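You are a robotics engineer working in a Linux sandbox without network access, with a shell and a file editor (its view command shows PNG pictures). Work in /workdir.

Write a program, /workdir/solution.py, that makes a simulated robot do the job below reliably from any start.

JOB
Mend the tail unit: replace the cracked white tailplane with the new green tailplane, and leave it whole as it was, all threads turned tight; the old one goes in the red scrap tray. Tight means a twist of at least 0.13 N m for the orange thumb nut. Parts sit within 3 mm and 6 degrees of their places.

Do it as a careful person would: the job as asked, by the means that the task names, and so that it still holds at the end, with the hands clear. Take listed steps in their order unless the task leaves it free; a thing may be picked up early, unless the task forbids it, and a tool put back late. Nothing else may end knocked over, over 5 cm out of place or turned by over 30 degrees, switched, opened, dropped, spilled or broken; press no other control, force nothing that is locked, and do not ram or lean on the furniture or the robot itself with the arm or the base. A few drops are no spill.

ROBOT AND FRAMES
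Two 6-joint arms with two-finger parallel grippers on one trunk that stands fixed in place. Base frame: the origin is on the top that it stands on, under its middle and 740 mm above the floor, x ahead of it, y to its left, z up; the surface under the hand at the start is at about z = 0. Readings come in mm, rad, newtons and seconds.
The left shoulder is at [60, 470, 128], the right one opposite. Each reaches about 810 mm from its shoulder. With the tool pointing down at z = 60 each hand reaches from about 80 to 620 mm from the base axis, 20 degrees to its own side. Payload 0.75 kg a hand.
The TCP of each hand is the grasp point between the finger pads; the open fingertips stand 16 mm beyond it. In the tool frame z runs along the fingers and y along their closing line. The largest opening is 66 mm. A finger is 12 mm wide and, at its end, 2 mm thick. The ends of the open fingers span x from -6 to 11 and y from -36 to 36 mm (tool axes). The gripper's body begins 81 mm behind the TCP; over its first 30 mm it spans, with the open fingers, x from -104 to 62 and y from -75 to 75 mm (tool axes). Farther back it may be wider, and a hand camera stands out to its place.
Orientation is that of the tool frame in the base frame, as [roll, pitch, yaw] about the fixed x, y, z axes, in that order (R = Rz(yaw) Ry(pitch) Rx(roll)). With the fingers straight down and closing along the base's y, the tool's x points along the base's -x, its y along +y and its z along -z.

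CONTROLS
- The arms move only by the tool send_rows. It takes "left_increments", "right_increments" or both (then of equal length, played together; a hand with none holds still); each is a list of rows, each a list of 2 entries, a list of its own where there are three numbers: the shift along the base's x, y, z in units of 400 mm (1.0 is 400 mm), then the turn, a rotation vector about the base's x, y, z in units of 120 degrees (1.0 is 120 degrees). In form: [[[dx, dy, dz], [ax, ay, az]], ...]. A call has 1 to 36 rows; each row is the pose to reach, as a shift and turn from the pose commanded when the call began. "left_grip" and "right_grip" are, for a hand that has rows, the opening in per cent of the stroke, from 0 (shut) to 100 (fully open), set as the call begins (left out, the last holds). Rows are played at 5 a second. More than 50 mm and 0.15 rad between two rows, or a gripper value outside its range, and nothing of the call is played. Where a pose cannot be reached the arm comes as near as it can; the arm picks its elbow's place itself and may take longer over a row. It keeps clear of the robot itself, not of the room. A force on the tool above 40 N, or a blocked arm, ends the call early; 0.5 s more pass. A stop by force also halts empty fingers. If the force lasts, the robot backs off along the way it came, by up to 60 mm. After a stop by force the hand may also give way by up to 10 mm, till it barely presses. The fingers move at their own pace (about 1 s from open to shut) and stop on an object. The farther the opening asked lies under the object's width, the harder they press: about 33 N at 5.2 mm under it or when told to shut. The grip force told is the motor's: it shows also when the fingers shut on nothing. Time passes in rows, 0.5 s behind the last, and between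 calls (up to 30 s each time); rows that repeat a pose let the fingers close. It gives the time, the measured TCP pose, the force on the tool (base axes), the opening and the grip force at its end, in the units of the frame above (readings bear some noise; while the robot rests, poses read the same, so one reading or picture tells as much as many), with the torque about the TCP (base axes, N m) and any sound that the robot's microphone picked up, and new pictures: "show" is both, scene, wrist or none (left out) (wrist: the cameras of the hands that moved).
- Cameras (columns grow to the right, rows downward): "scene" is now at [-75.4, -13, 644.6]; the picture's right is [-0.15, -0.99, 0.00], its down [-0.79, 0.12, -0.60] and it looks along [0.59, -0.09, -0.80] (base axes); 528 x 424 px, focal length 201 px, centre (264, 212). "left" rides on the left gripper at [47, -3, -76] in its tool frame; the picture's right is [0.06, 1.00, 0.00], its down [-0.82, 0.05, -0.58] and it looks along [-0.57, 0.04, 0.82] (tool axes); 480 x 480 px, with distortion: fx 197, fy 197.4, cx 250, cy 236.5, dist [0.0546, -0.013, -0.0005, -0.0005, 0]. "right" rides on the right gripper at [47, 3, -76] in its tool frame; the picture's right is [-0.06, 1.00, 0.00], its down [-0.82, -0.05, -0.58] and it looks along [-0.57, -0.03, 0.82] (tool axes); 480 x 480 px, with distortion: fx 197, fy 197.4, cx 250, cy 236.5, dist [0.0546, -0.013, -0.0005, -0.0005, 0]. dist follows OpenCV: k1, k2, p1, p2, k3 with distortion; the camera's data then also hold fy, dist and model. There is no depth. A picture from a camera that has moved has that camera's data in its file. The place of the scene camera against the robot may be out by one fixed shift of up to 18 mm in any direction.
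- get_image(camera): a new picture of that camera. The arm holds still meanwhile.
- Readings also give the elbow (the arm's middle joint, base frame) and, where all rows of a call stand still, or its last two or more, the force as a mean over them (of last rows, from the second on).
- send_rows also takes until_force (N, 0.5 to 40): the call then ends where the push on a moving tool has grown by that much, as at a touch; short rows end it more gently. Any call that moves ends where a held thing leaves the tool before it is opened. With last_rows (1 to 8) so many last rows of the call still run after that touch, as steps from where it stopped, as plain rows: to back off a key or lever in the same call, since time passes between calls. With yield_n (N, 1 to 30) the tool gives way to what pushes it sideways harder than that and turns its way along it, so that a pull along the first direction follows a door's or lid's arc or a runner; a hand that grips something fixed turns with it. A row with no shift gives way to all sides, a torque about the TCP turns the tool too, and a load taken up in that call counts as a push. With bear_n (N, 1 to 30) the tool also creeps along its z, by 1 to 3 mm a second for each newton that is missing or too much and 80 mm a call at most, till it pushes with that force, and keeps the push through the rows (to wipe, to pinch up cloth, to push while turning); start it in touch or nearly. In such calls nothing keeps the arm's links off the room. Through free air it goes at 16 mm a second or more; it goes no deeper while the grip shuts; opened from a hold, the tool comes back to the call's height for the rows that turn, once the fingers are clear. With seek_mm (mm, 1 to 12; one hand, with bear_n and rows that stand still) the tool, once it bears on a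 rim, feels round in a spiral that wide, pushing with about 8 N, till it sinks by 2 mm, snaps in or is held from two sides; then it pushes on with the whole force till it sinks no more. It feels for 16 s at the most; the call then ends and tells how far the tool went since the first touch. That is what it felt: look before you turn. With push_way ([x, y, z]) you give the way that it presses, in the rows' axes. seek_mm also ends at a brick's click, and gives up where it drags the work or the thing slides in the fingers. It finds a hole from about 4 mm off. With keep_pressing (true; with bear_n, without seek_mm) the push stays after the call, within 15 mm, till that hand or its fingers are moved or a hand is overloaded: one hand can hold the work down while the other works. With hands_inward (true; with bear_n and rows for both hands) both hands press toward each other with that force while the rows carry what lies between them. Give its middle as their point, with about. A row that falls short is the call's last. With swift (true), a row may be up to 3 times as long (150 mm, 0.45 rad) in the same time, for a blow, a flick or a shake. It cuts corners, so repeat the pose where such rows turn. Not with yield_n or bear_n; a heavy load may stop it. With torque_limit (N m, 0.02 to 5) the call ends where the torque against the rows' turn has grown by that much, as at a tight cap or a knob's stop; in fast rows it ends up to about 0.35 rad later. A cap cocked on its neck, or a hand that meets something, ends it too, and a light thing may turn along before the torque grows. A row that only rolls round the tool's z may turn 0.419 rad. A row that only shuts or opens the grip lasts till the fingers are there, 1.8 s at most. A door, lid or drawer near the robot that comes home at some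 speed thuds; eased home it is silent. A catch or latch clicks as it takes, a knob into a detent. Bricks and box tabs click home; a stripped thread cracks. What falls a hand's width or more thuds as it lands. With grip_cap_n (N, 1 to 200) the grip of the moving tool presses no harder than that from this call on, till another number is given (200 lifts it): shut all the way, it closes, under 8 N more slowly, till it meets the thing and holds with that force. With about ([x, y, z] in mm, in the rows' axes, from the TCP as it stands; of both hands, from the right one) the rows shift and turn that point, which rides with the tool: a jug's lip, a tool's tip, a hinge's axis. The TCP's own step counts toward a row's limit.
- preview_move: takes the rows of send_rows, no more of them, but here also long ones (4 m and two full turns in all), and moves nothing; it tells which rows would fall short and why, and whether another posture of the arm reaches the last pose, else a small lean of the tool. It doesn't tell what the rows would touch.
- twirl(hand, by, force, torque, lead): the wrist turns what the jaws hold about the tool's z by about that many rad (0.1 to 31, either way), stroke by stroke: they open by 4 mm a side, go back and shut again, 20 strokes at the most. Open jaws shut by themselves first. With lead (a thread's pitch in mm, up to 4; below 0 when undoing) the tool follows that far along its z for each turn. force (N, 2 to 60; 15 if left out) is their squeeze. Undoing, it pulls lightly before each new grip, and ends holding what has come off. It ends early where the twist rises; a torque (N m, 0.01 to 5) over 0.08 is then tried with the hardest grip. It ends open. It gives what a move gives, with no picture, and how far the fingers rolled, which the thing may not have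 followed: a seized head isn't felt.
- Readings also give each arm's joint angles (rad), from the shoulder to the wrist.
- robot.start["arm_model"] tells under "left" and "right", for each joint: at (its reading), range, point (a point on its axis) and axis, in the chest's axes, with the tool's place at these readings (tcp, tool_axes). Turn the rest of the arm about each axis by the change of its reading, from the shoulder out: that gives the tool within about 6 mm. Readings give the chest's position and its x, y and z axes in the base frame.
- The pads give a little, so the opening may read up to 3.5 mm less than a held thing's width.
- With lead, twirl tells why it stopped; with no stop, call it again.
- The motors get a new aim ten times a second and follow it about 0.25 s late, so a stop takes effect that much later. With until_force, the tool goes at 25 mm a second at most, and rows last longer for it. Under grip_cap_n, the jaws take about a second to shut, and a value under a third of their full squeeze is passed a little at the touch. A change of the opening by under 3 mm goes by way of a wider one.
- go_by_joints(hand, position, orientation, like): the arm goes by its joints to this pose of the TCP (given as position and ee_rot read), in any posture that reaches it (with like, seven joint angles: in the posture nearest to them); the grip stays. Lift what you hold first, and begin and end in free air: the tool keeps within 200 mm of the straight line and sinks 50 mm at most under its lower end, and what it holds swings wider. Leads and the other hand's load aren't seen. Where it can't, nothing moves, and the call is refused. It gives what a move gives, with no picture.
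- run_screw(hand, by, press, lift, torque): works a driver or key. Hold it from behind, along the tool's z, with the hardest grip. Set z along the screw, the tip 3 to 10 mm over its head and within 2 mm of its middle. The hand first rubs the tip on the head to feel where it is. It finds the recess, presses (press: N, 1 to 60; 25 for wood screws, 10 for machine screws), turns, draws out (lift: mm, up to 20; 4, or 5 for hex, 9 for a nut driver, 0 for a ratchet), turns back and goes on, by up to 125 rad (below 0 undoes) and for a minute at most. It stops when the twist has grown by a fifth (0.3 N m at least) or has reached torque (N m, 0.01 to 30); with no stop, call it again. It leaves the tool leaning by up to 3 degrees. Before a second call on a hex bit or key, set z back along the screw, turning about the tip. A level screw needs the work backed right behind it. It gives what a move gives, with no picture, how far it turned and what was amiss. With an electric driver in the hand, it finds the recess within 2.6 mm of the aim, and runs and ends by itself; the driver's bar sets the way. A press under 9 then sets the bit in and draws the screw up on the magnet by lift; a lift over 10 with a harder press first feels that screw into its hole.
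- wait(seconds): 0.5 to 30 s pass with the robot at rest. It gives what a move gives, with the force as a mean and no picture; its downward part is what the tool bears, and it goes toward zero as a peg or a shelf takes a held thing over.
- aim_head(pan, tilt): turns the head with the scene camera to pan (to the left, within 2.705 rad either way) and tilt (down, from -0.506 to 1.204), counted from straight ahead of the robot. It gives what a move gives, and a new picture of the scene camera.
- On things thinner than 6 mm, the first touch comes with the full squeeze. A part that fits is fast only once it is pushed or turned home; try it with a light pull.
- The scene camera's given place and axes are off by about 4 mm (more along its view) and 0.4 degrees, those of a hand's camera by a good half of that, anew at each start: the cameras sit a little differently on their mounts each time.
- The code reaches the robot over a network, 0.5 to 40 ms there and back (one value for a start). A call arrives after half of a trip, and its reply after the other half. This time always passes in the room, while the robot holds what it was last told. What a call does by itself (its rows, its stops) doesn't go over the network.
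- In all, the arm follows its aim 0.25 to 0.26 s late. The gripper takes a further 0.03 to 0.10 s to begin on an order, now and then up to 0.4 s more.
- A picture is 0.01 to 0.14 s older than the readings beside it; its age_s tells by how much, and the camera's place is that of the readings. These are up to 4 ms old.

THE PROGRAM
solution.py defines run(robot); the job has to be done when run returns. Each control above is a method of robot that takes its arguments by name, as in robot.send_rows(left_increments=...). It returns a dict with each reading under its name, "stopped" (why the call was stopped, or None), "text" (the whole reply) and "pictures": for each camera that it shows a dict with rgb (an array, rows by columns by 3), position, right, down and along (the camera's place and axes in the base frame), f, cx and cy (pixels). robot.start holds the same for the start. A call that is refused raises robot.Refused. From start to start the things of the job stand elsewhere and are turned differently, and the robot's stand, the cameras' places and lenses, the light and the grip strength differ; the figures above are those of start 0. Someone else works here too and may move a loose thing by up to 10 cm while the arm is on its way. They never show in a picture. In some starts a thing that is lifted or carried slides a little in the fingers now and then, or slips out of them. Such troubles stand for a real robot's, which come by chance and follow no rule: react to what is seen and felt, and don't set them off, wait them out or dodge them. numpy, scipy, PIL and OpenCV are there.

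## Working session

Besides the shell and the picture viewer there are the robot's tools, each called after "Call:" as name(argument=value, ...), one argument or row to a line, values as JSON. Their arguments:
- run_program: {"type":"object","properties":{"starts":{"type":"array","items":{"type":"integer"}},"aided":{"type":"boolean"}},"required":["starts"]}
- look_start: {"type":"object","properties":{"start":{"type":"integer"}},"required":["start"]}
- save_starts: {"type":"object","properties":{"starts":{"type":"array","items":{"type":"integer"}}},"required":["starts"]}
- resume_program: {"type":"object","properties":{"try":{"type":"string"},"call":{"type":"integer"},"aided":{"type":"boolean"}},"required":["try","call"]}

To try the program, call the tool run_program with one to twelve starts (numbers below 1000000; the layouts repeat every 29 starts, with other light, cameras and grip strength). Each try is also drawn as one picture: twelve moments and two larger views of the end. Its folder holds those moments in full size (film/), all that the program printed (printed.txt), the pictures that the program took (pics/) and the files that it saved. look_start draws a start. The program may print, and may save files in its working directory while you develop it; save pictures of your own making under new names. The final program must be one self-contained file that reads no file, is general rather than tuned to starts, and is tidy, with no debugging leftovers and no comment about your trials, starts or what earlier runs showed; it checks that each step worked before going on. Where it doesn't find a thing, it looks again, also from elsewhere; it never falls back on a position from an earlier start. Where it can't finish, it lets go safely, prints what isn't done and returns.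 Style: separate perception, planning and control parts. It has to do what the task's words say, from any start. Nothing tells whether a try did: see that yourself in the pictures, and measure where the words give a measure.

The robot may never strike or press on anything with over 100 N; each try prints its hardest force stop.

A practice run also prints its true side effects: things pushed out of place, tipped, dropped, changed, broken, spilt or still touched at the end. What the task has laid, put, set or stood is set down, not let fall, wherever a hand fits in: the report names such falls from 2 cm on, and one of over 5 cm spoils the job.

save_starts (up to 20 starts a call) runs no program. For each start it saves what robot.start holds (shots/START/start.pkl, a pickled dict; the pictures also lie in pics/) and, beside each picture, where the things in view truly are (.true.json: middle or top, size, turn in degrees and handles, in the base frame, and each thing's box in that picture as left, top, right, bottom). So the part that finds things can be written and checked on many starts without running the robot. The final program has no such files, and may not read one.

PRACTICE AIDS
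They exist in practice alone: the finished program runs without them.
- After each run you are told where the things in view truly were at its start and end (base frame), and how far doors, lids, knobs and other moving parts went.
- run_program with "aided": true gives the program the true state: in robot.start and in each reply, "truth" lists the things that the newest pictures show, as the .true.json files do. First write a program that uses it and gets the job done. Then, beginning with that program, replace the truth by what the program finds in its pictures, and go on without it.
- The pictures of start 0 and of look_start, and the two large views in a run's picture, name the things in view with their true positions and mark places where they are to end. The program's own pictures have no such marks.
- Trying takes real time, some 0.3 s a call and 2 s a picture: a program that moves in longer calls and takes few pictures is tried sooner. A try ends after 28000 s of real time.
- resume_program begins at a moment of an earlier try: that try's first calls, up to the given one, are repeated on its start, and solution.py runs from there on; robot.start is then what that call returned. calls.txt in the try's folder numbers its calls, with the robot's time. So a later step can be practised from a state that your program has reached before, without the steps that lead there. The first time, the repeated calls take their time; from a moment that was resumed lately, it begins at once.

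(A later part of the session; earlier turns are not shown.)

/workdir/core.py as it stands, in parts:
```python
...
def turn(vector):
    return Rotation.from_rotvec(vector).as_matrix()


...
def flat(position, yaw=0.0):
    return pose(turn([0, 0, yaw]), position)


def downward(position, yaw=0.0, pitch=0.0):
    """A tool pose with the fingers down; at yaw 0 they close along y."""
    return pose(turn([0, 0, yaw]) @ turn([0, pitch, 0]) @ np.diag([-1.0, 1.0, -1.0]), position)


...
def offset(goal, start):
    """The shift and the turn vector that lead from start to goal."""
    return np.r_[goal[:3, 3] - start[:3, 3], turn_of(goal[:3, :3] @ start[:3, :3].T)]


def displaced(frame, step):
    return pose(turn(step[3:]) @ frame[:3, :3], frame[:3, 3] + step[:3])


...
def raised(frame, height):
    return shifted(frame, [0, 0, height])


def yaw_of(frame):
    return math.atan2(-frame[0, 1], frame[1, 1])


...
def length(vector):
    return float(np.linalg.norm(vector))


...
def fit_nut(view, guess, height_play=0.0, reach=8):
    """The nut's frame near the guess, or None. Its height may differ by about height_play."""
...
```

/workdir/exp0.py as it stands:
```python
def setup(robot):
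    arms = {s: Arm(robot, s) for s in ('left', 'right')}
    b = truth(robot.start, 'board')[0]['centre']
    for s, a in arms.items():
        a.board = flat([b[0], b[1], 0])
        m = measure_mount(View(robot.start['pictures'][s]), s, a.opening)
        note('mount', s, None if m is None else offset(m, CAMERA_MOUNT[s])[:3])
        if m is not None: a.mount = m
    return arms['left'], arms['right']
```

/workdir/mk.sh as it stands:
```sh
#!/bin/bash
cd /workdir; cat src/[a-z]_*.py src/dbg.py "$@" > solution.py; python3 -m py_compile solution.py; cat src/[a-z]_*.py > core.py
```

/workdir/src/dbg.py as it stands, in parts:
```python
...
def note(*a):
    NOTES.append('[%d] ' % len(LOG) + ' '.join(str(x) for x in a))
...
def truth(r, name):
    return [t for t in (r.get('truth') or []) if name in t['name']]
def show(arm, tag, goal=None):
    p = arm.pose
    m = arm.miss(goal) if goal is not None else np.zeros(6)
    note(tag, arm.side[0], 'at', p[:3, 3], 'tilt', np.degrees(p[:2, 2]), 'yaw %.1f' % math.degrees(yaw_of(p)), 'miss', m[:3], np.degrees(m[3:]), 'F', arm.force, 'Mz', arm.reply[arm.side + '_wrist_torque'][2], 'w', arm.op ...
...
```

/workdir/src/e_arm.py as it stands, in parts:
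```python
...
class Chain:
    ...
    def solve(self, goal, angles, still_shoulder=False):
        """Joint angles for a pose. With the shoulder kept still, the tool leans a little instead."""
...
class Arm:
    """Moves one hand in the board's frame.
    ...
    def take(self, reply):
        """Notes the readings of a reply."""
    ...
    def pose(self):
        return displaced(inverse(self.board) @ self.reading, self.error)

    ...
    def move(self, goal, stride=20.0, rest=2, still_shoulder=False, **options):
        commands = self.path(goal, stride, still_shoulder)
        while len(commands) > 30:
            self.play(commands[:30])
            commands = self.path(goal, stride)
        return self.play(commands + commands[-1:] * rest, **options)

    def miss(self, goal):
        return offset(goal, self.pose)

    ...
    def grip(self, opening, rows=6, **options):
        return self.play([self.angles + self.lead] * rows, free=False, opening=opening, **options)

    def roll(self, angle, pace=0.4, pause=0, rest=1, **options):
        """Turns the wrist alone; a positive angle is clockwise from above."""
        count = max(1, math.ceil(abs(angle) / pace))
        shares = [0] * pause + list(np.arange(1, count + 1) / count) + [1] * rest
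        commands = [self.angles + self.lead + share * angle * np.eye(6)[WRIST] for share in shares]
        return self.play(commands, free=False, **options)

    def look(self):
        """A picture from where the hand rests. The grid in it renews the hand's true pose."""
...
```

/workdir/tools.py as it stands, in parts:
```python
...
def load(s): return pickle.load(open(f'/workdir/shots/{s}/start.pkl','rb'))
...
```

View /workdir/tmp/s.png

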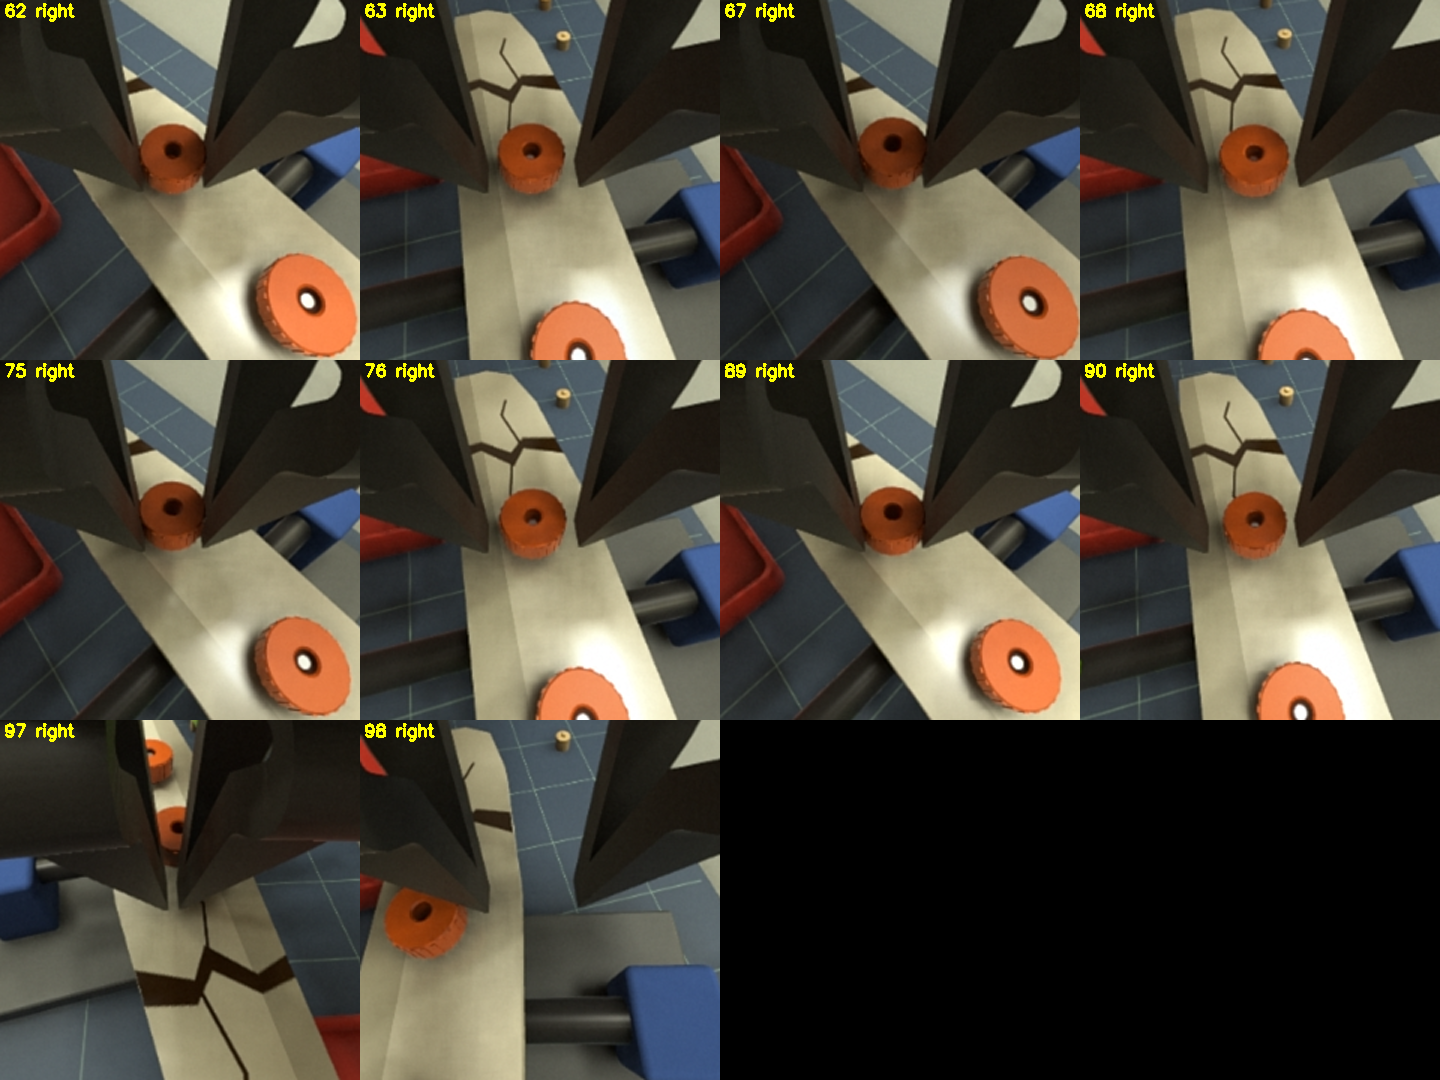

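View /workdir/runs/009_start0/film.png

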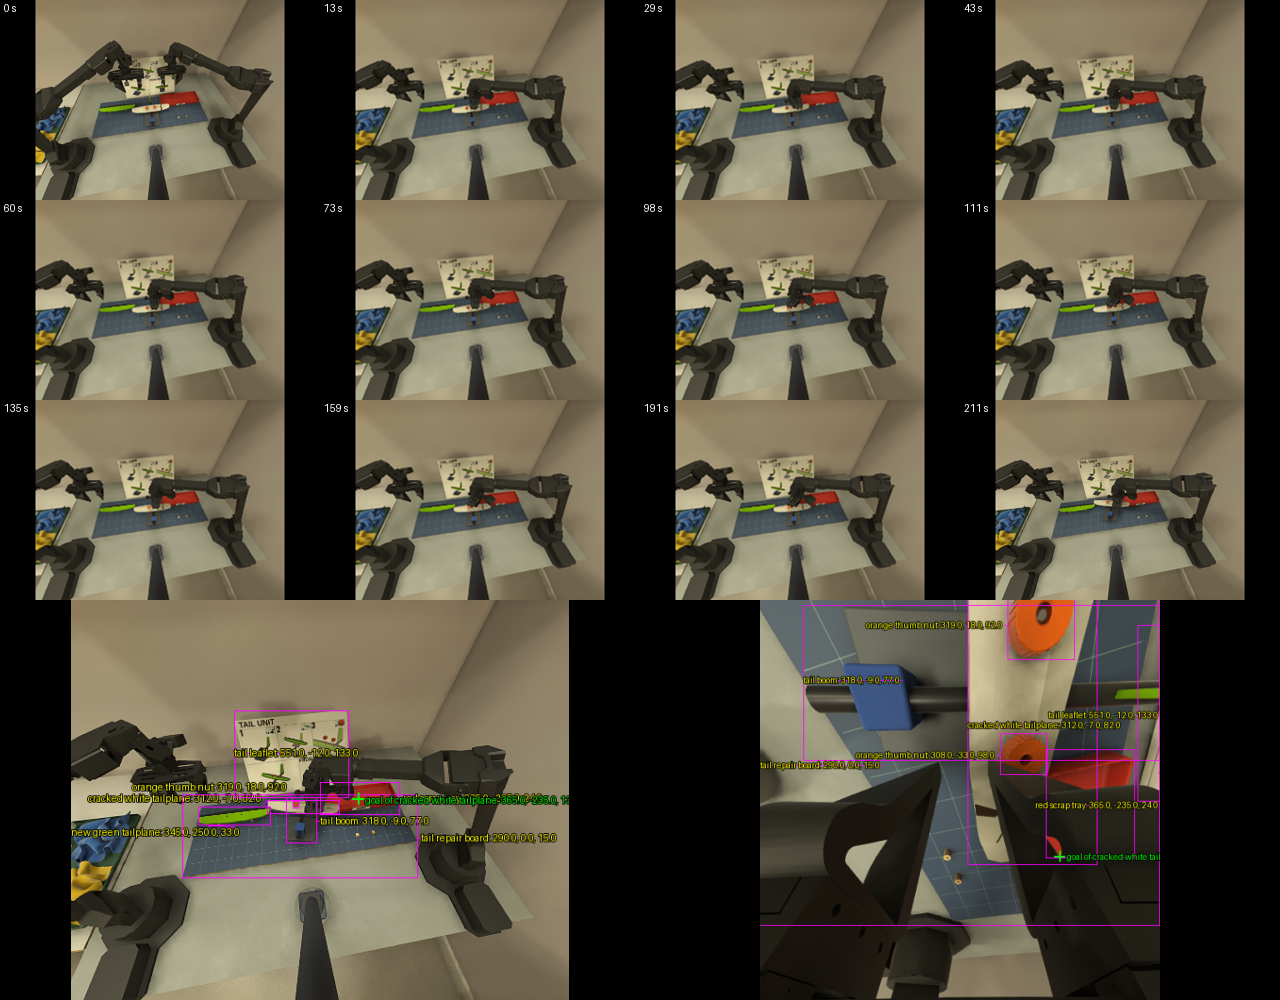

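```bash
cd /workdir && cat > t18.py <<'E'
from data import *
L=pickle.load(open('runs/009_start0/log.pkl','rb'))
st=L[0][2]
class Fake: start=st
a=Arm(Fake,'right'); C=downward(a.reading[:3,3])
for i,(n,k,r) in enumerate(L[1:],2):
    if 'right_increments' in k:
        row=k['right_increments'][-1]; C=displaced(C,np.r_[np.array(row[0])*400,np.array(row[1])*math.radians(120)])
        a.take(r)
        if i>13: print(i,len(k['right_increments']),'read',a.reading[:3,3],'cmd-read',offset(C,a.reading)[:3],'dq',np.round(1000*(a.chain.solve(C,a.angles)-a.angles)).astype(int),r['right_grip_width'],r['right_grasp_force'])
print(L[96][2]['text'][:1500])
E
python3 t18.py | cut -c1-400
```

```text
14 1 read [270.6 -24.8 102.4] cmd-read [2.51 3.98 6.9 ] dq [ -6 -19   8  12 -32  -9] 33.9 0.1
15 3 read [270.4 -25.9 101. ] cmd-read [1.96 1.31 4.35] dq [ -6 -18  15  10 -28 -10] 33.9 0.2
16 3 read [270.8 -25.6 102.2] cmd-read [3.23 3.24 7.11] dq [ -6 -19   8   7 -30  -3] 33.9 0.1
17 6 read [271.1 -25.6 102.4] cmd-read [2.93 3.24 6.91] dq [ -5 -18   8   6 -29  -2] 19.9 19.2
18 3 read [271.1 -25.6 102.4] cmd-read [2.93 3.24 6.91] dq [ -6 -18   8   8 -29 -19] 19.9 19.4
19 3 read [271.1 -25.6 102.4] cmd-read [2.93 3.24 6.91] dq [ -5 -18   8   7 -29 -12] 19.9 19.1
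20 3 read [271.  -25.6 102.4] cmd-read [3.04 3.24 6.91] dq [ -6 -19   9   7 -30 -15] 19.9 19.0
21 3 read [271.  -25.6 102.4] cmd-read [3.04 3.24 6.91] dq [ -5 -18   7   7 -29 -15] 19.9 19.3
22 3 read [271.  -25.5 102.4] cmd-read [3.04 3.14 6.91] dq [ -6 -18   7   7 -28 -12] 19.9 19.3
23 15 read [271.2 -26.1 103.5] cmd-read [2.82 3.75 5.81] dq [ -2 -19  13   0 -37  -4] 19.3 18.0
24 19 read [272.1 -26.4 102.4] cmd-read [1.93 4.04 6.91] dq [ -3 -17   5   8 -28   0] 30.5 0.0
25 3 read [272.2 -26.2 102.7] cmd-read [-0.07  4.41  7.77] dq [  0 -18   4   9 -24  -1] 30.5 0.1
26 3 read [269.9 -25.  104.7] cmd-read [0.98 3.38 6.19] dq [ -3 -18  10  10 -29  -5] 30.5 0.1
27 3 read [269.7 -25.2 103.5] cmd-read [2.58 1.65 3.54] dq [ -8 -18  18  11 -35  -5] 30.5 0.0
28 3 read [271.7 -25.9 103.4] cmd-read [1.86 1.52 3.33] dq [ -7 -19  21  12 -36  -4] 30.5 0.0
29 3 read [271.4 -26.4 102.9] cmd-read [1.42 1.89 3.08] dq [ -4 -17  19   8 -34  -2] 30.5 0.2
30 22 read [271.3 -28.  103.2] cmd-read [1.51 3.49 2.78] dq [ -1 -11   9   4 -29  -6] 19.0 8.7
31 19 read [272.  -28.8 102.2] cmd-read [0.82 4.29 3.78] dq [ -1 -11   6   9 -27   3] 30.0 0.1
32 3 read [272.2 -27.8 106.1] cmd-read [0.75 3.91 4.65] dq [  0 -17  14   4 -36   4] 30.0 0.1
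33 3 read [270.5 -27.8 101.5] cmd-read [0.42 1.94 3.65] dq [ -3 -19  19   9 -33  -1] 30.0 0.1
34 3 read [269.8 -27.1 103.7] cmd-read [2.69 3.19 7.46] dq [ -7 -18   5  11 -26  -7] 30.0 0.1
35 3 read [271.2 -27.1 107.3] cmd-read [2.86 2.36 4.13] dq [ -6 -18  16   8 -36  -5] 30.0 0.1
36 3 read [270.8 -28.2 101.6] cmd-read [2.23 0.77 2.91] dq [ -6 -18  21   6 -34  -1] 30.0 0.0
37 3 read [271.2 -27.3 106.7] cmd-read [3.09 2.24 4.06] dq [ -6 -18  17   4 -37   1] 30.0 0.0
38 22 read [276.4 -30.4 107.2] cmd-read [-2.12  5.35  3.56] dq [  5 -17  16   8 -39  -7] 19.0 8.0
39 19 read [273.6 -29.1 106. ] cmd-read [0.69 4.04 4.76] dq [ -2 -15   9  11 -30   3] 30.0 0.1
40 3 read [275.1 -34.  102.4] cmd-read [0.6  0.3  1.87] dq [ -5 -19  24  10 -33  -4] 30.0 0.1
41 3 read [274.8 -34.  102.5] cmd-read [0.15 5.14 7.15] dq [ -1 -18   5  13 -28  -4] 30.0 0.0
42 3 read [273.4 -32.6 103.9] cmd-read [0.95 4.85 7.65] dq [ -4 -18   4  15 -28  -6] 30.0 0.0
43 3 read [272.9 -31.6 105.2] cmd-read [3.14 3.14 6.6 ] dq [ -7 -19   9  10 -31  -6] 30.0 0.2
44 3 read [274.4 -32.9 104.2] cmd-read [2.26 1.73 3.71] dq [ -4 -17  16   4 -32  -4] 30.0 0.0
45 22 read [274.4 -34.2 104.6] cmd-read [2.25 3.03 3.31] dq [ -2 -14  13   2 -34  -6] 20.2 8.5
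46 19 read [275.8 -34.7 104.4] cmd-read [0.86 3.53 3.51] dq [ -2 -14  12   8 -32   1] 30.2 0.1
47 3 read [275.9 -33.9 106.8] cmd-read [0.97 4.37 6.  ] dq [ -1 -17   8   8 -30  -1] 30.2 0.1
48 3 read [274.9 -33.2 106.3] cmd-read [-0.15  2.27  2.66] dq [ -3 -19  23  13 -38  -3] 30.2 0.0
49 3 read [274.  -33.1 105.2] cmd-read [1.76 0.96 2.  ] dq [ -8 -19  24  13 -38  -7] 30.2 0.0
50 3 read [275.1 -33.6 105.1] cmd-read [1.2  0.83 1.75] dq [ -7 -17  22  12 -34  -5] 30.2 0.0
51 22 read [274.7 -35.4 104.9] cmd-read [1.59 2.64 1.95] dq [ -1 -13  15   0 -33  -4] 20.2 9.6
52 19 read [274.5 -36.6 103.4] cmd-read [1.8  3.83 3.45] dq [ -3 -11   7   9 -30  -2] 30.2 0.1
53 3 read [274.6 -35.4 105.8] cmd-read [0.75 3.78 5.6 ] dq [  0 -18  10   5 -30   4] 30.2 0.0
54 22 read [275.6 -35.4 108.3] cmd-read [-0.26  3.79  3.1 ] dq [  3 -15  15   3 -34  -4] 19.0 8.4
55 19 read [274.  -34.6 107.9] cmd-read [1.35 2.98 3.5 ] dq [ -4 -15  14   9 -33   3] 30.0 0.0
56 3 read [273.5 -35.6 105. ] cmd-read [2.25 1.08 3.84] dq [ -7 -18  16   9 -30  -3] 30.0 0.0
57 3 read [275.  -34.2 110.8] cmd-read [2.96 1.53 3.97] dq [ -7 -19  18   8 -35  -5] 30.0 0.1
58 3 read [274.7 -37.3 104.6] cmd-read [2.32 0.98 2.07] dq [ -6 -17  22   7 -36  -8] 30.0 0.1
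59 3 read [275.4 -35.7 107. ] cmd-read [1.1  3.74 6.31] dq [ -2 -19  11   9 -32  -5] 30.0 0.1
60 3 read [275.4 -35.5 107.3] cmd-read [0.33 3.58 5.27] dq [ -2 -18  12  10 -31   0] 30.0 0.0
61 3 read [274.7 -35.5 107.1] cmd-read [-0.98  0.6   1.54] dq [ -1 -18  24   9 -31  -3] 30.0 0.1
62 22 read [273.5 -38.2 106.8] cmd-read [0.21 3.31 1.84] dq [  1 -12  14   4 -32  -9] 20.2 8.5
63 19 read [273.1 -38.  106.5] cmd-read [0.62 3.1  2.14] dq [ -2 -12  13  10 -31  -3] 30.2 0.0
64 3 read [273.3 -37.4 109.3] cmd-read [1.59 3.23 3.35] dq [ -2 -18  18   6 -40  -5] 30.2 0.1
65 3 read [273.2 -38.5 107.1] cmd-read [ 0.58  1.07 -0.27] dq [ -3 -18  30   7 -44  -5] 30.2 0.1
66 3 read [273.7 -37.7 106.2] cmd-read [0.58 1.2  0.88] dq [ -2 -17  26   6 -39  -3] 30.2 0.1
67 22 read [273.8 -39.1 106.8] cmd-read [0.47 2.6  0.28] dq [  2  -9  14   0 -31   0] 20.2 9.4
68 19 read [273.5 -40.2 104.5] cmd-read [0.78 3.7  2.58] dq [ -1 -10   7   8 -27   4] 30.2 0.1
69 3 read [273.7 -39.7 105.8] cmd-read [0.13 4.67 5.59] dq [ -1 -18  10  12 -33  -4] 30.2 0.0
70 3 read [274.2 -37.  108.5] cmd-read [0.19 5.04 5.1 ] dq [ -1 -19  15  12 -41  -9] 30.2 0.1
71 3 read [273.1 -37.4 106.5] cmd-read [-0.63  1.69  1.68] dq [ -1 -18  23   8 -36  -8] 30.2 0.2
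72 3 read [272.7 -37.5 107.5] cmd-read [1.37 3.51 4.61] dq [ -1 -16  12   4 -33  -1] 30.2 0.0
73 3 read [274.1 -36.6 109.2] cmd-read [1.05 2.48 3.92] dq [ -3 -19  18   8 -36  -1] 30.2 0.1
74 3 read [273.1 -37.5 106.7] cmd-read [1.7  1.04 2.47] dq [ -6 -18  22  10 -35  -4] 30.2 0.1
75 22 read [273.8 -39.2 109.6] cmd-read [ 0.99  2.75 -0.43] dq [  1  -7  14   0 -32  -3] 19.0 8.1
76 19 read [273.4 -39.8 108.1] cmd-read [1.4  3.34 1.07] dq [ -3  -8  11   9 -31  -4] 30.0 0.0
77 3 read [274.2 -38.3 108.2] cmd-read [-0.02  2.68  2.28] dq [  0 -18  22   6 -39   0] 30.0 0.1
78 3 read [274.1 -38.2 108.1] cmd-read [-0.42  2.81  2.39] dq [  1 -18  23   5 -40   0] 30.0 0.0
79 3 read [273.7 -38.1 108. ] cmd-read [-0.42  2.83  2.13] dq [  2 -18  23   4 -41   0] 30.0 0.1
80 3 read [274.1 -38.  107.7] cmd-read [-0.82  2.76  2.41] dq [  1 -19  23   7 -39  -3] 30.0 0.1
81 22 read [273.1 -39.1 109.1] cmd-read [0.17 3.86 1.01] dq [  2  -9  13   2 -34  -6] 20.2 8.9
82 19 read [272.8 -38.7 108.2] cmd-read [0.48 3.46 1.91] dq [ -1 -10  10   9 -30  -1] 30.2 0.0
83 3 read [274.3 -36.9 109.6] cmd-read [1.71 4.07 4.95] dq [ -4 -18  13  11 -39  -9] 30.2 0.1
84 3 read [273.6 -37.4 108.3] cmd-read [0.3  0.5  2.24] dq [ -5 -17  21  11 -29  -3] 30.2 0.1
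85 3 read [273.6 -38.  108.1] cmd-read [0.33 0.52 3.16] dq [ -4 -18  20  10 -28  -1] 30.2 0.0
86 3 read [273.6 -38.  108.2] cmd-read [1.47 2.84 6.3 ] dq [ -4 -18   9   9 -27 -10] 30.2 0.0
87 3 read [273.7 -38.  108.4] cmd-read [1.39 2.84 6.37] dq [ -3 -18   9   8 -26  -6] 30.2 0.1
88 3 read [273.7 -37.9 108.6] cmd-read [1.31 2.74 6.26] dq [ -3 -18  10   7 -27  -1] 30.2 0.1
89 22 read [273.8 -39.2 113.5] cmd-read [1.2  4.05 1.36] dq [  1 -11  15   0 -40  -5] 19.0 8.8
90 19 read [274.4 -38.6 112.9] cmd-read [0.61 3.44 1.96] dq [ -2 -11  12   9 -32   7] 30.0 0.1
91 3 read [274.  -38.9 110.6] cmd-read [-0.89  2.24  1.1 ] dq [ -1 -18  27  12 -43  -2] 30.0 0.0
92 3 read [273.  -38.  106.6] cmd-read [-0.13  2.28  3.56] dq [ -1 -18  19   7 -34  -3] 30.0 0.2
93 3 read [274.2 -37.5 110.7] cmd-read [0.39 3.87 5.88] dq [ -1 -19  12  10 -33   1] 30.0 0.2
94 3 read [272.5 -38.7 107.3] cmd-read [0.61 2.6  3.38] dq [ -2 -16  16   8 -33  -1] 30.0 0.0
95 3 read [274.  -37.2 110.7] cmd-read [1.58 3.79 6.79] dq [ -3 -18   8   9 -30  -6] 30.0 0.1
96 3 read [272.4 -38.6 107.7] cmd-read [1.53 2.   4.28] dq [ -5 -19  17   9 -33  -8] 30.0 0.1
97 22 read [283.2 -46.4 104.7] cmd-read [-9.28  9.8   7.28] dq [   24   -16     2     7   -24 -2485] 0.0 15.0
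98 13 read [275.4 -40.1 104.5] cmd-read [-1.45  3.53  7.48] dq [   13    -3   -20   -17    16 -2475] 29.4 0.1
clock: 207.3
left_position: [286.8, 293.6, 233.4]
left_ee_rot: [-3.129, 0.007, -3.142]
left_force: [-1.2, 0.3, -0.4]
left_wrist_torque: [0.03, -0.01, 0.01]
left_grip_width: 66.1
left_grasp_force: 0.0
left_joint angles: [0.656, -0.246, 0.0, 1.819, 0.005, 1.557, 0.656]
left_elbow: [48.1, 479.1, 433.0]
right_position: [283.2, -46.4, 104.7]
right_ee_rot: [-3.1, 0.04, -1.618]
right_force: [3.0, 0.6, 1.2]
right_wrist_torque: [-0.1, -0.04, 0.01]
right_grip_width: 0.0
right_grasp_force: 15.0
right_joint angles: [1.094, 0.421, 0.0, 1.398, -0.023, 1.269, -0.422]
right_elbow: [140.9, -313.1, 378.0]
right joints allow a turn about the tool's z of: [3.491, -2.618]
chest position: [-0.1, 0.1, 128.0]
chest axes: [[1.0, 0.0, 0.0], [0.0, 1.0, 0.0], [0.0, 0.0, 1.0]]
head pan, tilt: [-0.152, 0.927]
stopped in row 17 (right hand): the held thing left the tool; the commanded pose is now the measured one
```

```bash
cd /workdir && cat >> exp0.py <<'E'
def nutlog(A, v, F, tag):
    a = fit_nut(v, F); b = fit_nut(v, F, 10)
    note('   ', tag, 'loc', v.located, 'fix', None if a is None else a[:3, 3], 'free', None if b is None else b[:3, 3], [(t['centre'], t['yaw']) for t in truth(A.reply, 'nut') + truth(A.reply, 'boom')], 'J6 %.2f' % A.angles[5])
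    return a, b
def servo(A, g, within=0.4, height=1.0, tries=6, **kw):
    for i in range(tries):
        m = A.miss(g)
        if length(m[:2]) < within and abs(m[2]) < height: break
        A.move(g, stride=6, still_shoulder=abs(m[2]) < 12, **kw)
def dq(A): return np.round(1000 * (A.command - A.angles)).astype(int)
E
cat > exp4.py <<'E'
def experiment(robot):
    L, R = setup(robot)
    L.move(downward([0, 290, 230])); R.take(L.reply)
    A = R; F = flat([-20, -26, 100])
    A.move(downward([-20, -26, 170])); A.look(); A.move(downward([-20, -26, 140]))
    A.roll(2.9 - A.angles[5], opening=34)
    for s in (-1, 1):
        for i in range(8):
            A.roll(s * 0.72); show(A, 'air %s' % dq(A))
    A.roll(-A.angles[5] - 0.5, show='wrist'); v = A.look(); yaw = yaw_of(A.pose); F = nutlog(A, v, F, 'pre')[0]
    g = downward([F[0, 3], F[1, 3], 102.8], yaw); A.move(raised(g, 6), stride=6); servo(A, g); v = A.look(); show(A, 'at', g); nutlog(A, v, F, 'at')
    A.grip(0, grip_cap_n=30); show(A, 'grip %s' % dq(A), g)
    for k in range(14):
        A.roll(0.03, pace=0.01, rest=3); show(A, 'tight %s' % dq(A), g)
        if k % 4 == 1: nutlog(A, A.look(), F, 't')
    for k in range(24):
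        A.roll(-0.03, pace=0.01, rest=3); show(A, 'loose %s' % dq(A), g)
        if k % 4 == 3: nutlog(A, A.look(), F, 't')
E
./mk.sh exp0.py exp4.py
```

```text
(no output)
```

Call:
run_program(
  starts=[0],
  aided=true,
)

```text
start 0: the program ran to its end; ended at 112 s after 75 calls; force stops 0; side effects: tail nut is still touched; picture: runs/010_start0/film.png
truly, at the start (base frame, mm): new green tailplane middle [345.0, 250.0, 33.0], turned -90.0 degrees; orange thumb nut middle [270.0, 26.0, 93.0], turned -90.0 degrees; orange thumb nut middle [270.0, -26.0, 93.0], turned -90.0 degrees; cracked white tailplane middle [270.0, 0.0, 82.0], turned -90.0 degrees; tail scrap top [365.0, -235.0, 13.0], turned -90.0 degrees; red scrap tray middle [365.0, -235.0, 24.0], turned -90.0 degrees; tail boom middle [276.0, 0.0, 78.0], turned -90.0 degrees; tail repair board middle [290.0, 0.0, 15.0], turned -90.0 degrees; tail leaflet middle [551.0, -12.0, 133.0], turned -88.0 degrees
truly, at the end (base frame, mm): new green tailplane middle [345.0, 250.0, 33.0], turned -90.0 degrees; orange thumb nut middle [270.0, 25.0, 93.0], turned -91.0 degrees; orange thumb nut middle [269.0, -27.0, 93.0], turned -92.0 degrees; cracked white tailplane middle [269.0, -1.0, 82.0], turned -91.0 degrees; tail scrap top [365.0, -235.0, 13.0], turned -90.0 degrees; tail boom middle [276.0, -1.0, 78.0], turned -91.0 degrees; tail repair board middle [290.0, 0.0, 15.0], turned -90.0 degrees; red scrap tray middle [365.0, -235.0, 24.0], turned -90.0 degrees; tail leaflet middle [551.0, -12.0, 133.0], turned -88.0 degrees
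```

```bash
cd /workdir; cat $(ls -d runs/*/ | tail -1)notes.txt | sed 's/miss.*F \[/F [/' | cut -c1-230
```

```text
[1] mount left [0.73 0.17 0.45]
[1] mount right [ 0.52  2.77 -1.54]
[7] air [ -3  -5  12  10 -24 -13] r at [-19.97 -25.69 135.45] tilt [-0.08 -1.17] yaw -58.2 F [-0.3 -2.1  0.5] Mz -0.02 w 33.9 None t 10.8
[8] air [ -3  -4   8   8 -16 -10] r at [-19.97 -24.79 134.45] tilt [-0.04 -0.82] yaw -16.8 F [1.5 2.5 1.7] Mz -0.04 w 33.9 None t 12.0
[9] air [ -3  -6   6   5 -12  -7] r at [-20.57 -24.19 133.15] tilt [-0.23 -0.72] yaw 24.7 F [1.5 3.  1.8] Mz 0.01 w 33.9 None t 13.1
[10] air [ 0 -5 -1 -6 -9 -3] r at [-21.47 -24.89 131.55] tilt [-0.88 -0.61] yaw 65.9 F [-0.5 -1.4 -1.6] Mz -0.01 w 33.9 None t 14.2
[11] air [  0  -6   5  -8 -20  -4] r at [-21.97 -25.59 132.65] tilt [-1.15 -0.89] yaw 107.1 F [-2.7 -4.9 -2.5] Mz -0.03 w 33.9 None t 15.4
[12] air [  2  -7  16  -7 -33   0] r at [-21.47 -25.89 135.45] tilt [-1.22 -1.06] yaw 148.5 F [-1.7 -6.3 -1.8] Mz 0.02 w 33.9 None t 16.5
[13] air [  2  -6  15  -6 -32  -6] r at [-21.27 -26.09 135.55] tilt [-1.15 -1.11] yaw -170.6 F [-1.7 -5.3 -2.6] Mz -0.01 w 33.9 None t 17.7
[14] air [  1  -8  19   0 -37  -8] r at [-20.57 -26.59 135.85] tilt [-0.86 -1.44] yaw -129.4 F [-1.6 -5.6 -1.5] Mz 0.0 w 33.9 None t 18.8
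[15] air [  1 -10  22  -4 -39   8] r at [-20.87 -25.89 135.95] tilt [-1.08 -1.33] yaw -169.8 F [-1.9 -4.2 -0.9] Mz 0.03 w 33.9 None t 19.9
[16] air [  1 -11  21  -6 -34   9] r at [-21.07 -24.99 134.95] tilt [-1.16 -1.09] yaw 149.0 F [0.6 2.3 1.1] Mz -0.02 w 33.9 None t 21.1
[17] air [  1 -10  16  -7 -26   4] r at [-21.17 -24.39 134.05] tilt [-1.1  -0.82] yaw 107.5 F [1.3 3.5 2.8] Mz 0.02 w 33.9 None t 22.2
[18] air [  2 -11   2  -7 -12   6] r at [-20.57 -25.19 129.35] tilt [-1.06 -0.89] yaw 66.3 F [ 0.6  0.2 -0.2] Mz 0.03 w 33.9 None t 23.4
[19] air [ 0 -9 -2  1 -8 -1] r at [-20.17 -25.49 129.15] tilt [-0.6  -1.01] yaw 24.8 F [2.4 2.5 0.9] Mz -0.01 w 33.9 None t 24.5
[20] air [-3 -9 -2  6 -8 -4] r at [-20.47 -25.39 129.25] tilt [-0.31 -1.15] yaw -16.4 F [-0.7 -2.5 -1.6] Mz 0.04 w 33.9 None t 25.6
[21] air [ -5 -10   2  10 -17  -3] r at [-20.97 -26.19 129.85] tilt [-0.24 -1.61] yaw -57.5 F [-1.8 -2.7 -1.3] Mz -0.03 w 33.9 None t 26.8
[22] air [ -5 -10  18  10 -34  -2] r at [-20.97 -25.79 134.55] tilt [-0.3  -1.67] yaw -98.7 F [-2.3 -6.4 -1.6] Mz 0.02 w 33.9 None t 27.9
[23]     pre loc True fix [-20.12 -26.26 100.  ] free [-20.11 -26.55 100.7 ] [([270.0, 26.0, 93.0], -90.0), ([270.0, -26.0, 93.0], -90.0), ([276.0, 0.0, 78.0], -90.0)] J6 -0.50
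[27] at r at [-20.15 -25.94 103.13] tilt [0.05 0.28] yaw 95.6 F [1.3 2.3 1.3] Mz -0.02 w 33.9 None t 35.5
[27]     at loc True fix [-20.07 -26.57 100.  ] free [-20.09 -26.93 100.64] [([270.0, 26.0, 93.0], -90.0), ([270.0, -26.0, 93.0], -90.0), ([276.0, 0.0, 78.0], -90.0)] J6 -0.50
[28] grip [  7 -11   9 -15 -17   8] r at [-20.25 -25.64 102.63] tilt [0.16 0.33] yaw 95.1 F [3.  3.7 4.6] Mz 0.07 w 19.6 None t 37.6
[29] tight [  6 -10   8 -12 -16  11] r at [-20.25 -25.74 102.63] tilt [0.32 0.29] yaw 93.6 F [3.6 4.7 5.9] Mz 0.03 w 19.6 None t 39.4
[30] tight [  5  -9   6 -10 -13  14] r at [-20.35 -25.74 102.63] tilt [0.42 0.36] yaw 92.1 F [3.5 5.5 6.5] Mz 0.08 w 19.6 None t 41.1
[31]     t loc True fix [-20.11 -26.66 100.  ] free [-20.16 -26.99 100.59] [([270.0, 26.0, 93.0], -90.0), ([270.0, -26.0, 93.0], -93.0), ([276.0, 0.0, 78.0], -90.0)] J6 -0.43
[32] tight [  4  -8   5  -6 -12  13] r at [-20.15 -25.72 102.59] tilt [0.72 0.38] yaw 90.5 F [ 1.1  0.7 -0.7] Mz 0.08 w 19.9 None t 43.6
[33] tight [  5  -9   5  -8 -13  15] r at [-20.15 -25.82 102.59] tilt [0.59 0.37] yaw 88.8 F [3.9 5.4 4.2] Mz 0.11 w 19.6 None t 45.4
[34] tight [  4  -7   3  -7 -11  22] r at [-20.15 -25.82 102.59] tilt [0.71 0.43] yaw 87.6 F [3.  5.2 3.9] Mz 0.11 w 19.9 None t 47.1
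[35] tight [  4  -7   2  -8 -10  15] r at [-20.25 -25.92 102.59] tilt [0.65 0.46] yaw 85.4 F [4.1 5.9 5.9] Mz 0.12 w 19.9 None t 48.9
[36]     t loc True fix [-20.13 -26.74 100.  ] free [-20.21 -26.98 100.44] [([270.0, 26.0, 93.0], -90.0), ([270.0, -26.0, 93.0], -100.0), ([276.0, 0.0, 78.0], -90.0)] J6 -0.31
[37] tight [  4  -7   2  -8 -11  15] r at [-20.21 -26.04 102.55] tilt [0.66 0.37] yaw 83.7 F [ 0.4 -0.2 -0.2] Mz 0.17 w 19.9 None t 51.4
[38] tight [ 4 -5  0 -7 -9 21] r at [-20.21 -26.14 102.55] tilt [0.72 0.43] yaw 82.4 F [2.4 4.6 4.6] Mz 0.15 w 19.9 None t 53.1
[39] tight [  5  -4  -2  -8 -10  12] r at [-20.41 -26.84 102.65] tilt [0.66 0.35] yaw 80.1 F [3.6 4.9 5.3] Mz 0.16 w 19.9 None t 54.9
[40] tight [ 5 -3 -3 -8 -9 20] r at [-20.41 -26.84 102.65] tilt [0.67 0.41] yaw 78.9 F [1.8 1.8 0.8] Mz 0.17 w 19.9 None t 56.6
[41]     t loc True fix [-20.7  -27.57 100.  ] free [-20.8  -27.78 100.41] [([270.0, 25.0, 93.0], -91.0), ([269.0, -27.0, 93.0], -106.0), ([276.0, -1.0, 78.0], -91.0)] J6 -0.19
[42] tight [ 4 -3 -4 -6 -8 17] r at [-20.59 -26.68 102.57] tilt [0.72 0.36] yaw 77.0 F [2.5 4.  3.5] Mz 0.16 w 19.9 None t 59.1
[43] tight [  4  -3  -3  -5 -10  25] r at [-20.59 -26.68 102.57] tilt [0.71 0.31] yaw 75.8 F [1.  1.8 1.5] Mz 0.19 w 19.9 None t 60.9
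[44] tight [ 4 -3 -4 -6 -9 19] r at [-20.59 -26.78 102.57] tilt [0.68 0.35] yaw 73.7 F [1.  1.2 0.2] Mz 0.14 w 19.9 None t 62.6
[45] tight [ 3 -3 -4 -5 -9 19] r at [-20.69 -26.78 102.57] tilt [0.74 0.32] yaw 72.0 F [1.9 2.9 1. ] Mz 0.23 w 19.9 None t 64.3
[46]     t loc True fix [-20.9  -27.69 100.  ] free [-20.98 -27.83 100.3 ] [([270.0, 25.0, 93.0], -91.0), ([269.0, -27.0, 93.0], -112.0), ([276.0, -1.0, 78.0], -91.0)] J6 -0.07
[47] loose [  3  -2  -5  -5  -7 -11] r at [-20.73 -26.77 102.52] tilt [0.86 0.27] yaw 72.0 F [ 1.2 -1.2  0.3] Mz -0.07 w 19.9 None t 66.9
[48] loose [  4  -2  -4  -6  -9 -14] r at [-20.73 -26.87 102.52] tilt [0.78 0.24] yaw 73.5 F [-0.3 -1.7  0. ] Mz -0.14 w 19.9 None t 68.6
[49] loose [  3  -3  -4  -5  -9 -12] r at [-20.83 -26.87 102.52] tilt [0.82 0.19] yaw 75.4 F [-0.4 -1.1  0.6] Mz -0.06 w 19.6 None t 70.3
[50] loose [  5  -3  -3  -8 -11 -10] r at [-20.83 -26.97 102.52] tilt [0.63 0.19] yaw 77.1 F [-0.3 -2.9  0.3] Mz -0.13 w 19.6 None t 72.1
[51]     t loc True fix [-20.9  -27.66 100.  ] free [-21.04 -27.96 100.6 ] [([270.0, 25.0, 93.0], -91.0), ([269.0, -27.0, 93.0], -110.0), ([276.0, -1.0, 78.0], -91.0)] J6 -0.17
[52] loose [  5  -4  -2  -8 -12  -5] r at [-20.82 -26.95 102.4 ] tilt [0.59 0.16] yaw 79.0 F [1.8 2.7 4.4] Mz -0.05 w 19.6 None t 74.6
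[53] loose [  5  -3  -3  -8 -11  -6] r at [-20.82 -27.05 102.4 ] tilt [0.59 0.16] yaw 80.6 F [-0.2 -1.9  0.4] Mz -0.05 w 19.6 None t 76.3
[54] loose [  4  -4  -2  -6 -12 -10] r at [-20.82 -27.05 102.5 ] tilt [0.69 0.1 ] yaw 82.3 F [-1.1 -3.1  0.4] Mz -0.06 w 19.6 None t 78.1
[55] loose [  4  -3  -4  -6 -10 -11] r at [-20.92 -27.05 102.4 ] tilt [0.7  0.16] yaw 83.9 F [3.6 4.8 3.4] Mz -0.09 w 19.3 None t 79.8
[56]     t loc True fix [-20.78 -27.85 100.  ] free [-20.91 -28.21 100.66] [([270.0, 25.0, 93.0], -91.0), ([269.0, -27.0, 93.0], -108.0), ([276.0, -1.0, 78.0], -91.0)] J6 -0.29
[57] loose [  5  -3  -4  -8 -10  -6] r at [-20.83 -27.28 102.49] tilt [0.5  0.36] yaw 85.9 F [-1.5 -1.7  0.1] Mz -0.03 w 19.3 None t 82.3
[58] loose [  5  -3  -4  -8 -11  -1] r at [-20.73 -27.38 102.49] tilt [0.5  0.32] yaw 87.9 F [ 0.3 -0.4 -0.1] Mz -0.01 w 18.8 None t 84.1
[59] loose [  5  -4  -3  -9 -12   4] r at [-20.73 -27.58 102.49] tilt [0.4  0.28] yaw 89.8 F [-0.3 -1.5  0.8] Mz 0.03 w 18.5 None t 85.8
[60] loose [  6  -3  -4  -9 -11  -2] r at [-20.63 -27.58 102.49] tilt [0.41 0.33] yaw 91.2 F [0.8 0.4 2.3] Mz -0.05 w 18.5 None t 87.6
[61]     t loc True fix [-20.92 -27.62 100.  ] free [-20.97 -27.86 100.42] [([270.0, 25.0, 93.0], -91.0), ([269.0, -27.0, 93.0], -107.0), ([276.0, -1.0, 78.0], -91.0)] J6 -0.42
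[62] loose [  4  -4  -2  -6 -14  -6] r at [-20.94 -27.47 102.46] tilt [0.55 0.02] yaw 92.8 F [-1.2 -4.   0. ] Mz -0.06 w 18.5 None t 90.1
[63] loose [  5  -3  -4  -8 -12  -7] r at [-20.94 -27.47 102.46] tilt [0.45 0.13] yaw 94.4 F [-0.5  0.4  1.4] Mz -0.1 w 18.5 None t 91.8
[64] loose [  5  -3  -4  -8 -12  -9] r at [-20.94 -27.47 102.46] tilt [0.46 0.13] yaw 96.0 F [0.  0.6 0.9] Mz -0.13 w 18.5 None t 93.6
[65] loose [  5  -4  -2  -7 -14  -9] r at [-20.94 -27.47 102.46] tilt [0.5  0.03] yaw 97.8 F [-0.9 -2.5  0.3] Mz -0.11 w 18.5 None t 95.3
[66]     t loc True fix [-20.87 -27.57 100.  ] free [-20.9  -27.87 100.51] [([270.0, 25.0, 93.0], -91.0), ([269.0, -27.0, 93.0], -104.0), ([276.0, -1.0, 78.0], -91.0)] J6 -0.53
[67] loose [  6  -5  -1 -11 -15  -4] r at [-20.99 -27.48 102.46] tilt [0.34 0.07] yaw 99.6 F [0.8 1.3 1.6] Mz -0.12 w 18.5 None t 97.9
[68] loose [  6  -6   0 -10 -17 -13] r at [-20.99 -27.48 102.46] tilt [0.37 0.  ] yaw 100.8 F [-0.7 -3.3 -0.2] Mz -0.08 w 18.5 None t 99.6
[69] loose [  5  -5   0  -8 -16  -9] r at [-20.99 -27.48 102.46] tilt [ 0.47 -0.02] yaw 102.8 F [1.8 1.1 2.4] Mz -0.12 w 18.5 None t 101.3
[70] loose [  6  -5   0  -9 -16  -1] r at [-20.99 -27.48 102.46] tilt [0.38 0.02] yaw 105.0 F [ 0.8 -0.9 -0.1] Mz -0.06 w 18.5 None t 103.1
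[71]     t loc True fix [-20.96 -27.65 100.  ] free [-20.96 -27.83 100.31] [([270.0, 25.0, 93.0], -91.0), ([269.0, -27.0, 93.0], -98.0), ([276.0, -1.0, 78.0], -91.0)] J6 -0.66
[72] loose [  4  -5   0  -7 -17  -5] r at [-21.17 -27.61 102.56] tilt [0.53 0.04] yaw 106.7 F [-1.3 -2.5  1.1] Mz -0.08 w 18.5 None t 105.6
[73] loose [  5  -5  -1  -8 -16  -4] r at [-21.17 -27.61 102.46] tilt [0.5  0.09] yaw 108.4 F [ 1.5  0.5 -0.4] Mz -0.08 w 18.5 None t 107.3
[74] loose [  5  -5  -1  -9 -16  -6] r at [-21.17 -27.61 102.46] tilt [0.4  0.11] yaw 110.0 F [1.5 0.8 0.7] Mz -0.08 w 18.5 None t 109.1
[75] loose [  5  -6   0  -8 -17  -9] r at [-21.17 -27.51 102.46] tilt [0.46 0.05] yaw 111.6 F [0.8 0.7 1.7] Mz -0.06 w 18.5 None t 110.8
[76]     t loc True fix [-21.07 -27.73 100.  ] free [-21.06 -27.81 100.14] [([270.0, 25.0, 93.0], -91.0), ([269.0, -27.0, 93.0], -92.0), ([276.0, -1.0, 78.0], -91.0)] J6 -0.77
```

```bash
cd /workdir && cat runs/010_start0/calls.txt | head -12; ls -la --time-style=full-iso runs/010_start0 runs/010_start0/pics | head -40; cat > t19.py <<'E'
from data import *
L=pickle.load(open('runs/010_start0/log.pkl','rb'))
st=L[0][2]
class Fake: start=st
a=Arm(Fake,'right'); C=downward(a.reading[:3,3]); print('start tilt',np.degrees(a.reading[:2,2]))
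rows=[]
for i,(n,k,r) in enumerate(L[1:],2):
    if 'right_increments' in k:
        row=k['right_increments'][-1]; C=displaced(C,np.r_[np.array(row[0])*400,np.array(row[1])*math.radians(120)])
        a.take(r)
        if 7<=i<=22: rows.append((C,a.angles.copy(),-1 if i<15 else 1))
def res(e):
    D=np.array([1000*(a.chain.solve(C@pose(turn([e[0]/1000,e[1]/1000,0])),q)-q) for C,q,s in rows]); return D
for w in ([1,0,1,1,1,0],[1,0,1,0,0,0],[0,0,0,1,1,0]):
    f=least_squares(lambda e:((res(e)-res(e).mean(0))*w).ravel(),[1.,1.],diff_step=0.1); print(f.x, (res(f.x)-res(f.x).mean(0)).std(0), res(f.x).mean(0))
print(np.round(res(f.x)))
E
python3 t19.py
```

```text
1 3.3 s send_rows
2 5.8 s send_rows
3 6.6 s send_rows
4 8.0 s send_rows
5 9.7 s send_rows
6 10.8 s send_rows
7 12.0 s send_rows
8 13.1 s send_rows
9 14.2 s send_rows
10 15.4 s send_rows
11 16.5 s send_rows
12 17.7 s send_rows
runs/010_start0:
total 12096
drwxr-xr-x  4 agent agent     4096 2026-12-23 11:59:58.597716222 +0000 .
drwxr-xr-x 13 agent agent     4096 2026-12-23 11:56:10.857706616 +0000 ..
-rw-r--r--  1 agent agent     1494 1970-01-01 00:00:00.000000000 +0000 calls.txt
drwxr-xr-x  2 agent agent     4096 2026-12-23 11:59:58.565716220 +0000 film
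-rw-r--r--  1 agent agent   992708 1970-01-01 00:00:00.000000000 +0000 film.png
-rw-r--r--  1 agent agent 11326450 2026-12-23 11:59:27.325714903 +0000 log.pkl
-rw-r--r--  1 agent agent    11910 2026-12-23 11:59:27.327632389 +0000 notes.txt
drwxr-xr-x  2 agent agent     4096 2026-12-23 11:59:27.252153745 +0000 pics
-rw-r--r--  1 agent agent        0 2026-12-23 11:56:11.350759825 +0000 printed.txt
-rw-r--r--  1 agent agent    28340 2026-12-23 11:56:10.863787397 +0000 solution.py

runs/010_start0/pics:
total 4636
drwxr-xr-x 2 agent agent   4096 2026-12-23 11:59:27.252153745 +0000 .
drwxr-xr-x 4 agent agent   4096 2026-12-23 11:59:58.597716222 +0000 ..
-rw-r--r-- 1 agent agent    273 1970-01-01 00:00:00.000000000 +0000 000_left.json
-rw-r--r-- 1 agent agent 332037 1970-01-01 00:00:00.000000000 +0000 000_left.png
-rw-r--r-- 1 agent agent    277 1970-01-01 00:00:00.000000000 +0000 000_right.json
-rw-r--r-- 1 agent agent 289192 1970-01-01 00:00:00.000000000 +0000 000_right.png
-rw-r--r-- 1 agent agent    195 1970-01-01 00:00:00.000000000 +0000 000_scene.json
-rw-r--r-- 1 agent agent 348902 1970-01-01 00:00:00.000000000 +0000 000_scene.png
-rw-r--r-- 1 agent agent    275 1970-01-01 00:00:00.000000000 +0000 004_right.json
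-rw-r--r-- 1 agent agent 293619 1970-01-01 00:00:00.000000000 +0000 004_right.png
-rw-r--r-- 1 agent agent    275 1970-01-01 00:00:00.000000000 +0000 026_right.json
-rw-r--r-- 1 agent agent 281500 1970-01-01 00:00:00.000000000 +0000 026_right.png
-rw-r--r-- 1 agent agent    273 1970-01-01 00:00:00.000000000 +0000 031_right.json
-rw-r--r-- 1 agent agent 279916 1970-01-01 00:00:00.000000000 +0000 031_right.png
-rw-r--r-- 1 agent agent    272 1970-01-01 00:00:00.000000000 +0000 037_right.json
-rw-r--r-- 1 agent agent 277901 1970-01-01 00:00:00.000000000 +0000 037_right.png
-rw-r--r-- 1 agent agent    275 1970-01-01 00:00:00.000000000 +0000 043_right.json
-rw-r--r-- 1 agent agent 280761 1970-01-01 00:00:00.000000000 +0000 043_right.png
-rw-r--r-- 1 agent agent    274 1970-01-01 00:00:00.000000000 +0000 049_right.json
-rw-r--r-- 1 agent agent 282831 1970-01-01 00:00:00.000000000 +0000 049_right.png
-rw-r--r-- 1 agent agent    273 1970-01-01 00:00:00.000000000 +0000 056_right.json
-rw-r--r-- 1 agent agent 281758 1970-01-01 00:00:00.000000000 +0000 056_right.png
-rw-r--r-- 1 agent agent    273 1970-01-01 00:00:00.000000000 +0000 062_right.json
-rw-r--r-- 1 agent agent 285077 1970-01-01 00:00:00.000000000 +0000 062_right.png
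-rw-r--r-- 1 agent agent    274 1970-01-01 00:00:00.000000000 +0000 068_right.json
start tilt [-0.29 -0.61]
[-5.78 -6.75] [1.46 4.91 4.37 2.01 3.1  4.73] [ -0.92  -8.17  10.48   0.52 -23.43  -0.57]
[-5.2 -5.5] [1.38 4.28 4.21 2.52 3.71 4.84] [ -0.9   -8.09  10.34   0.47 -23.27  -0.55]
[-6.11 -7.43] [1.56 5.26 4.6  1.92 3.01 4.7 ] [ -0.93  -8.21  10.55   0.55 -23.51  -0.58]
[[  1.  -5.  13.   1. -26.  -6.]
 [ -0.  -9.  17.   2. -26.  -5.]
 [ -3. -13.  19.   4. -27.  -5.]
 [ -2. -10.   9.   0. -21.  -5.]
 [ -3.  -7.   7.   2. -22.  -7.]
 [ -2.  -3.   9.   1. -25.  -2.]
 [  0.   1.   3.  -3. -18.  -5.]
 [  2.  -1.   7.  -3. -24.  -4.]
 [ -0.  -2.  10.  -1. -25.   8.]
 [ -2.  -7.  14.   2. -26.   6.]
 [ -3. -11.  18.   2. -28.   1.]
 [ -0. -16.  11.  -1. -23.   5.]
 [  0. -17.  11.   0. -23.   1.]
 [  0. -14.   7.  -1. -19.   1.]
 [ -1. -11.   3.   1. -19.   4.]
 [ -2.  -6.  11.   3. -26.   3.]]
```

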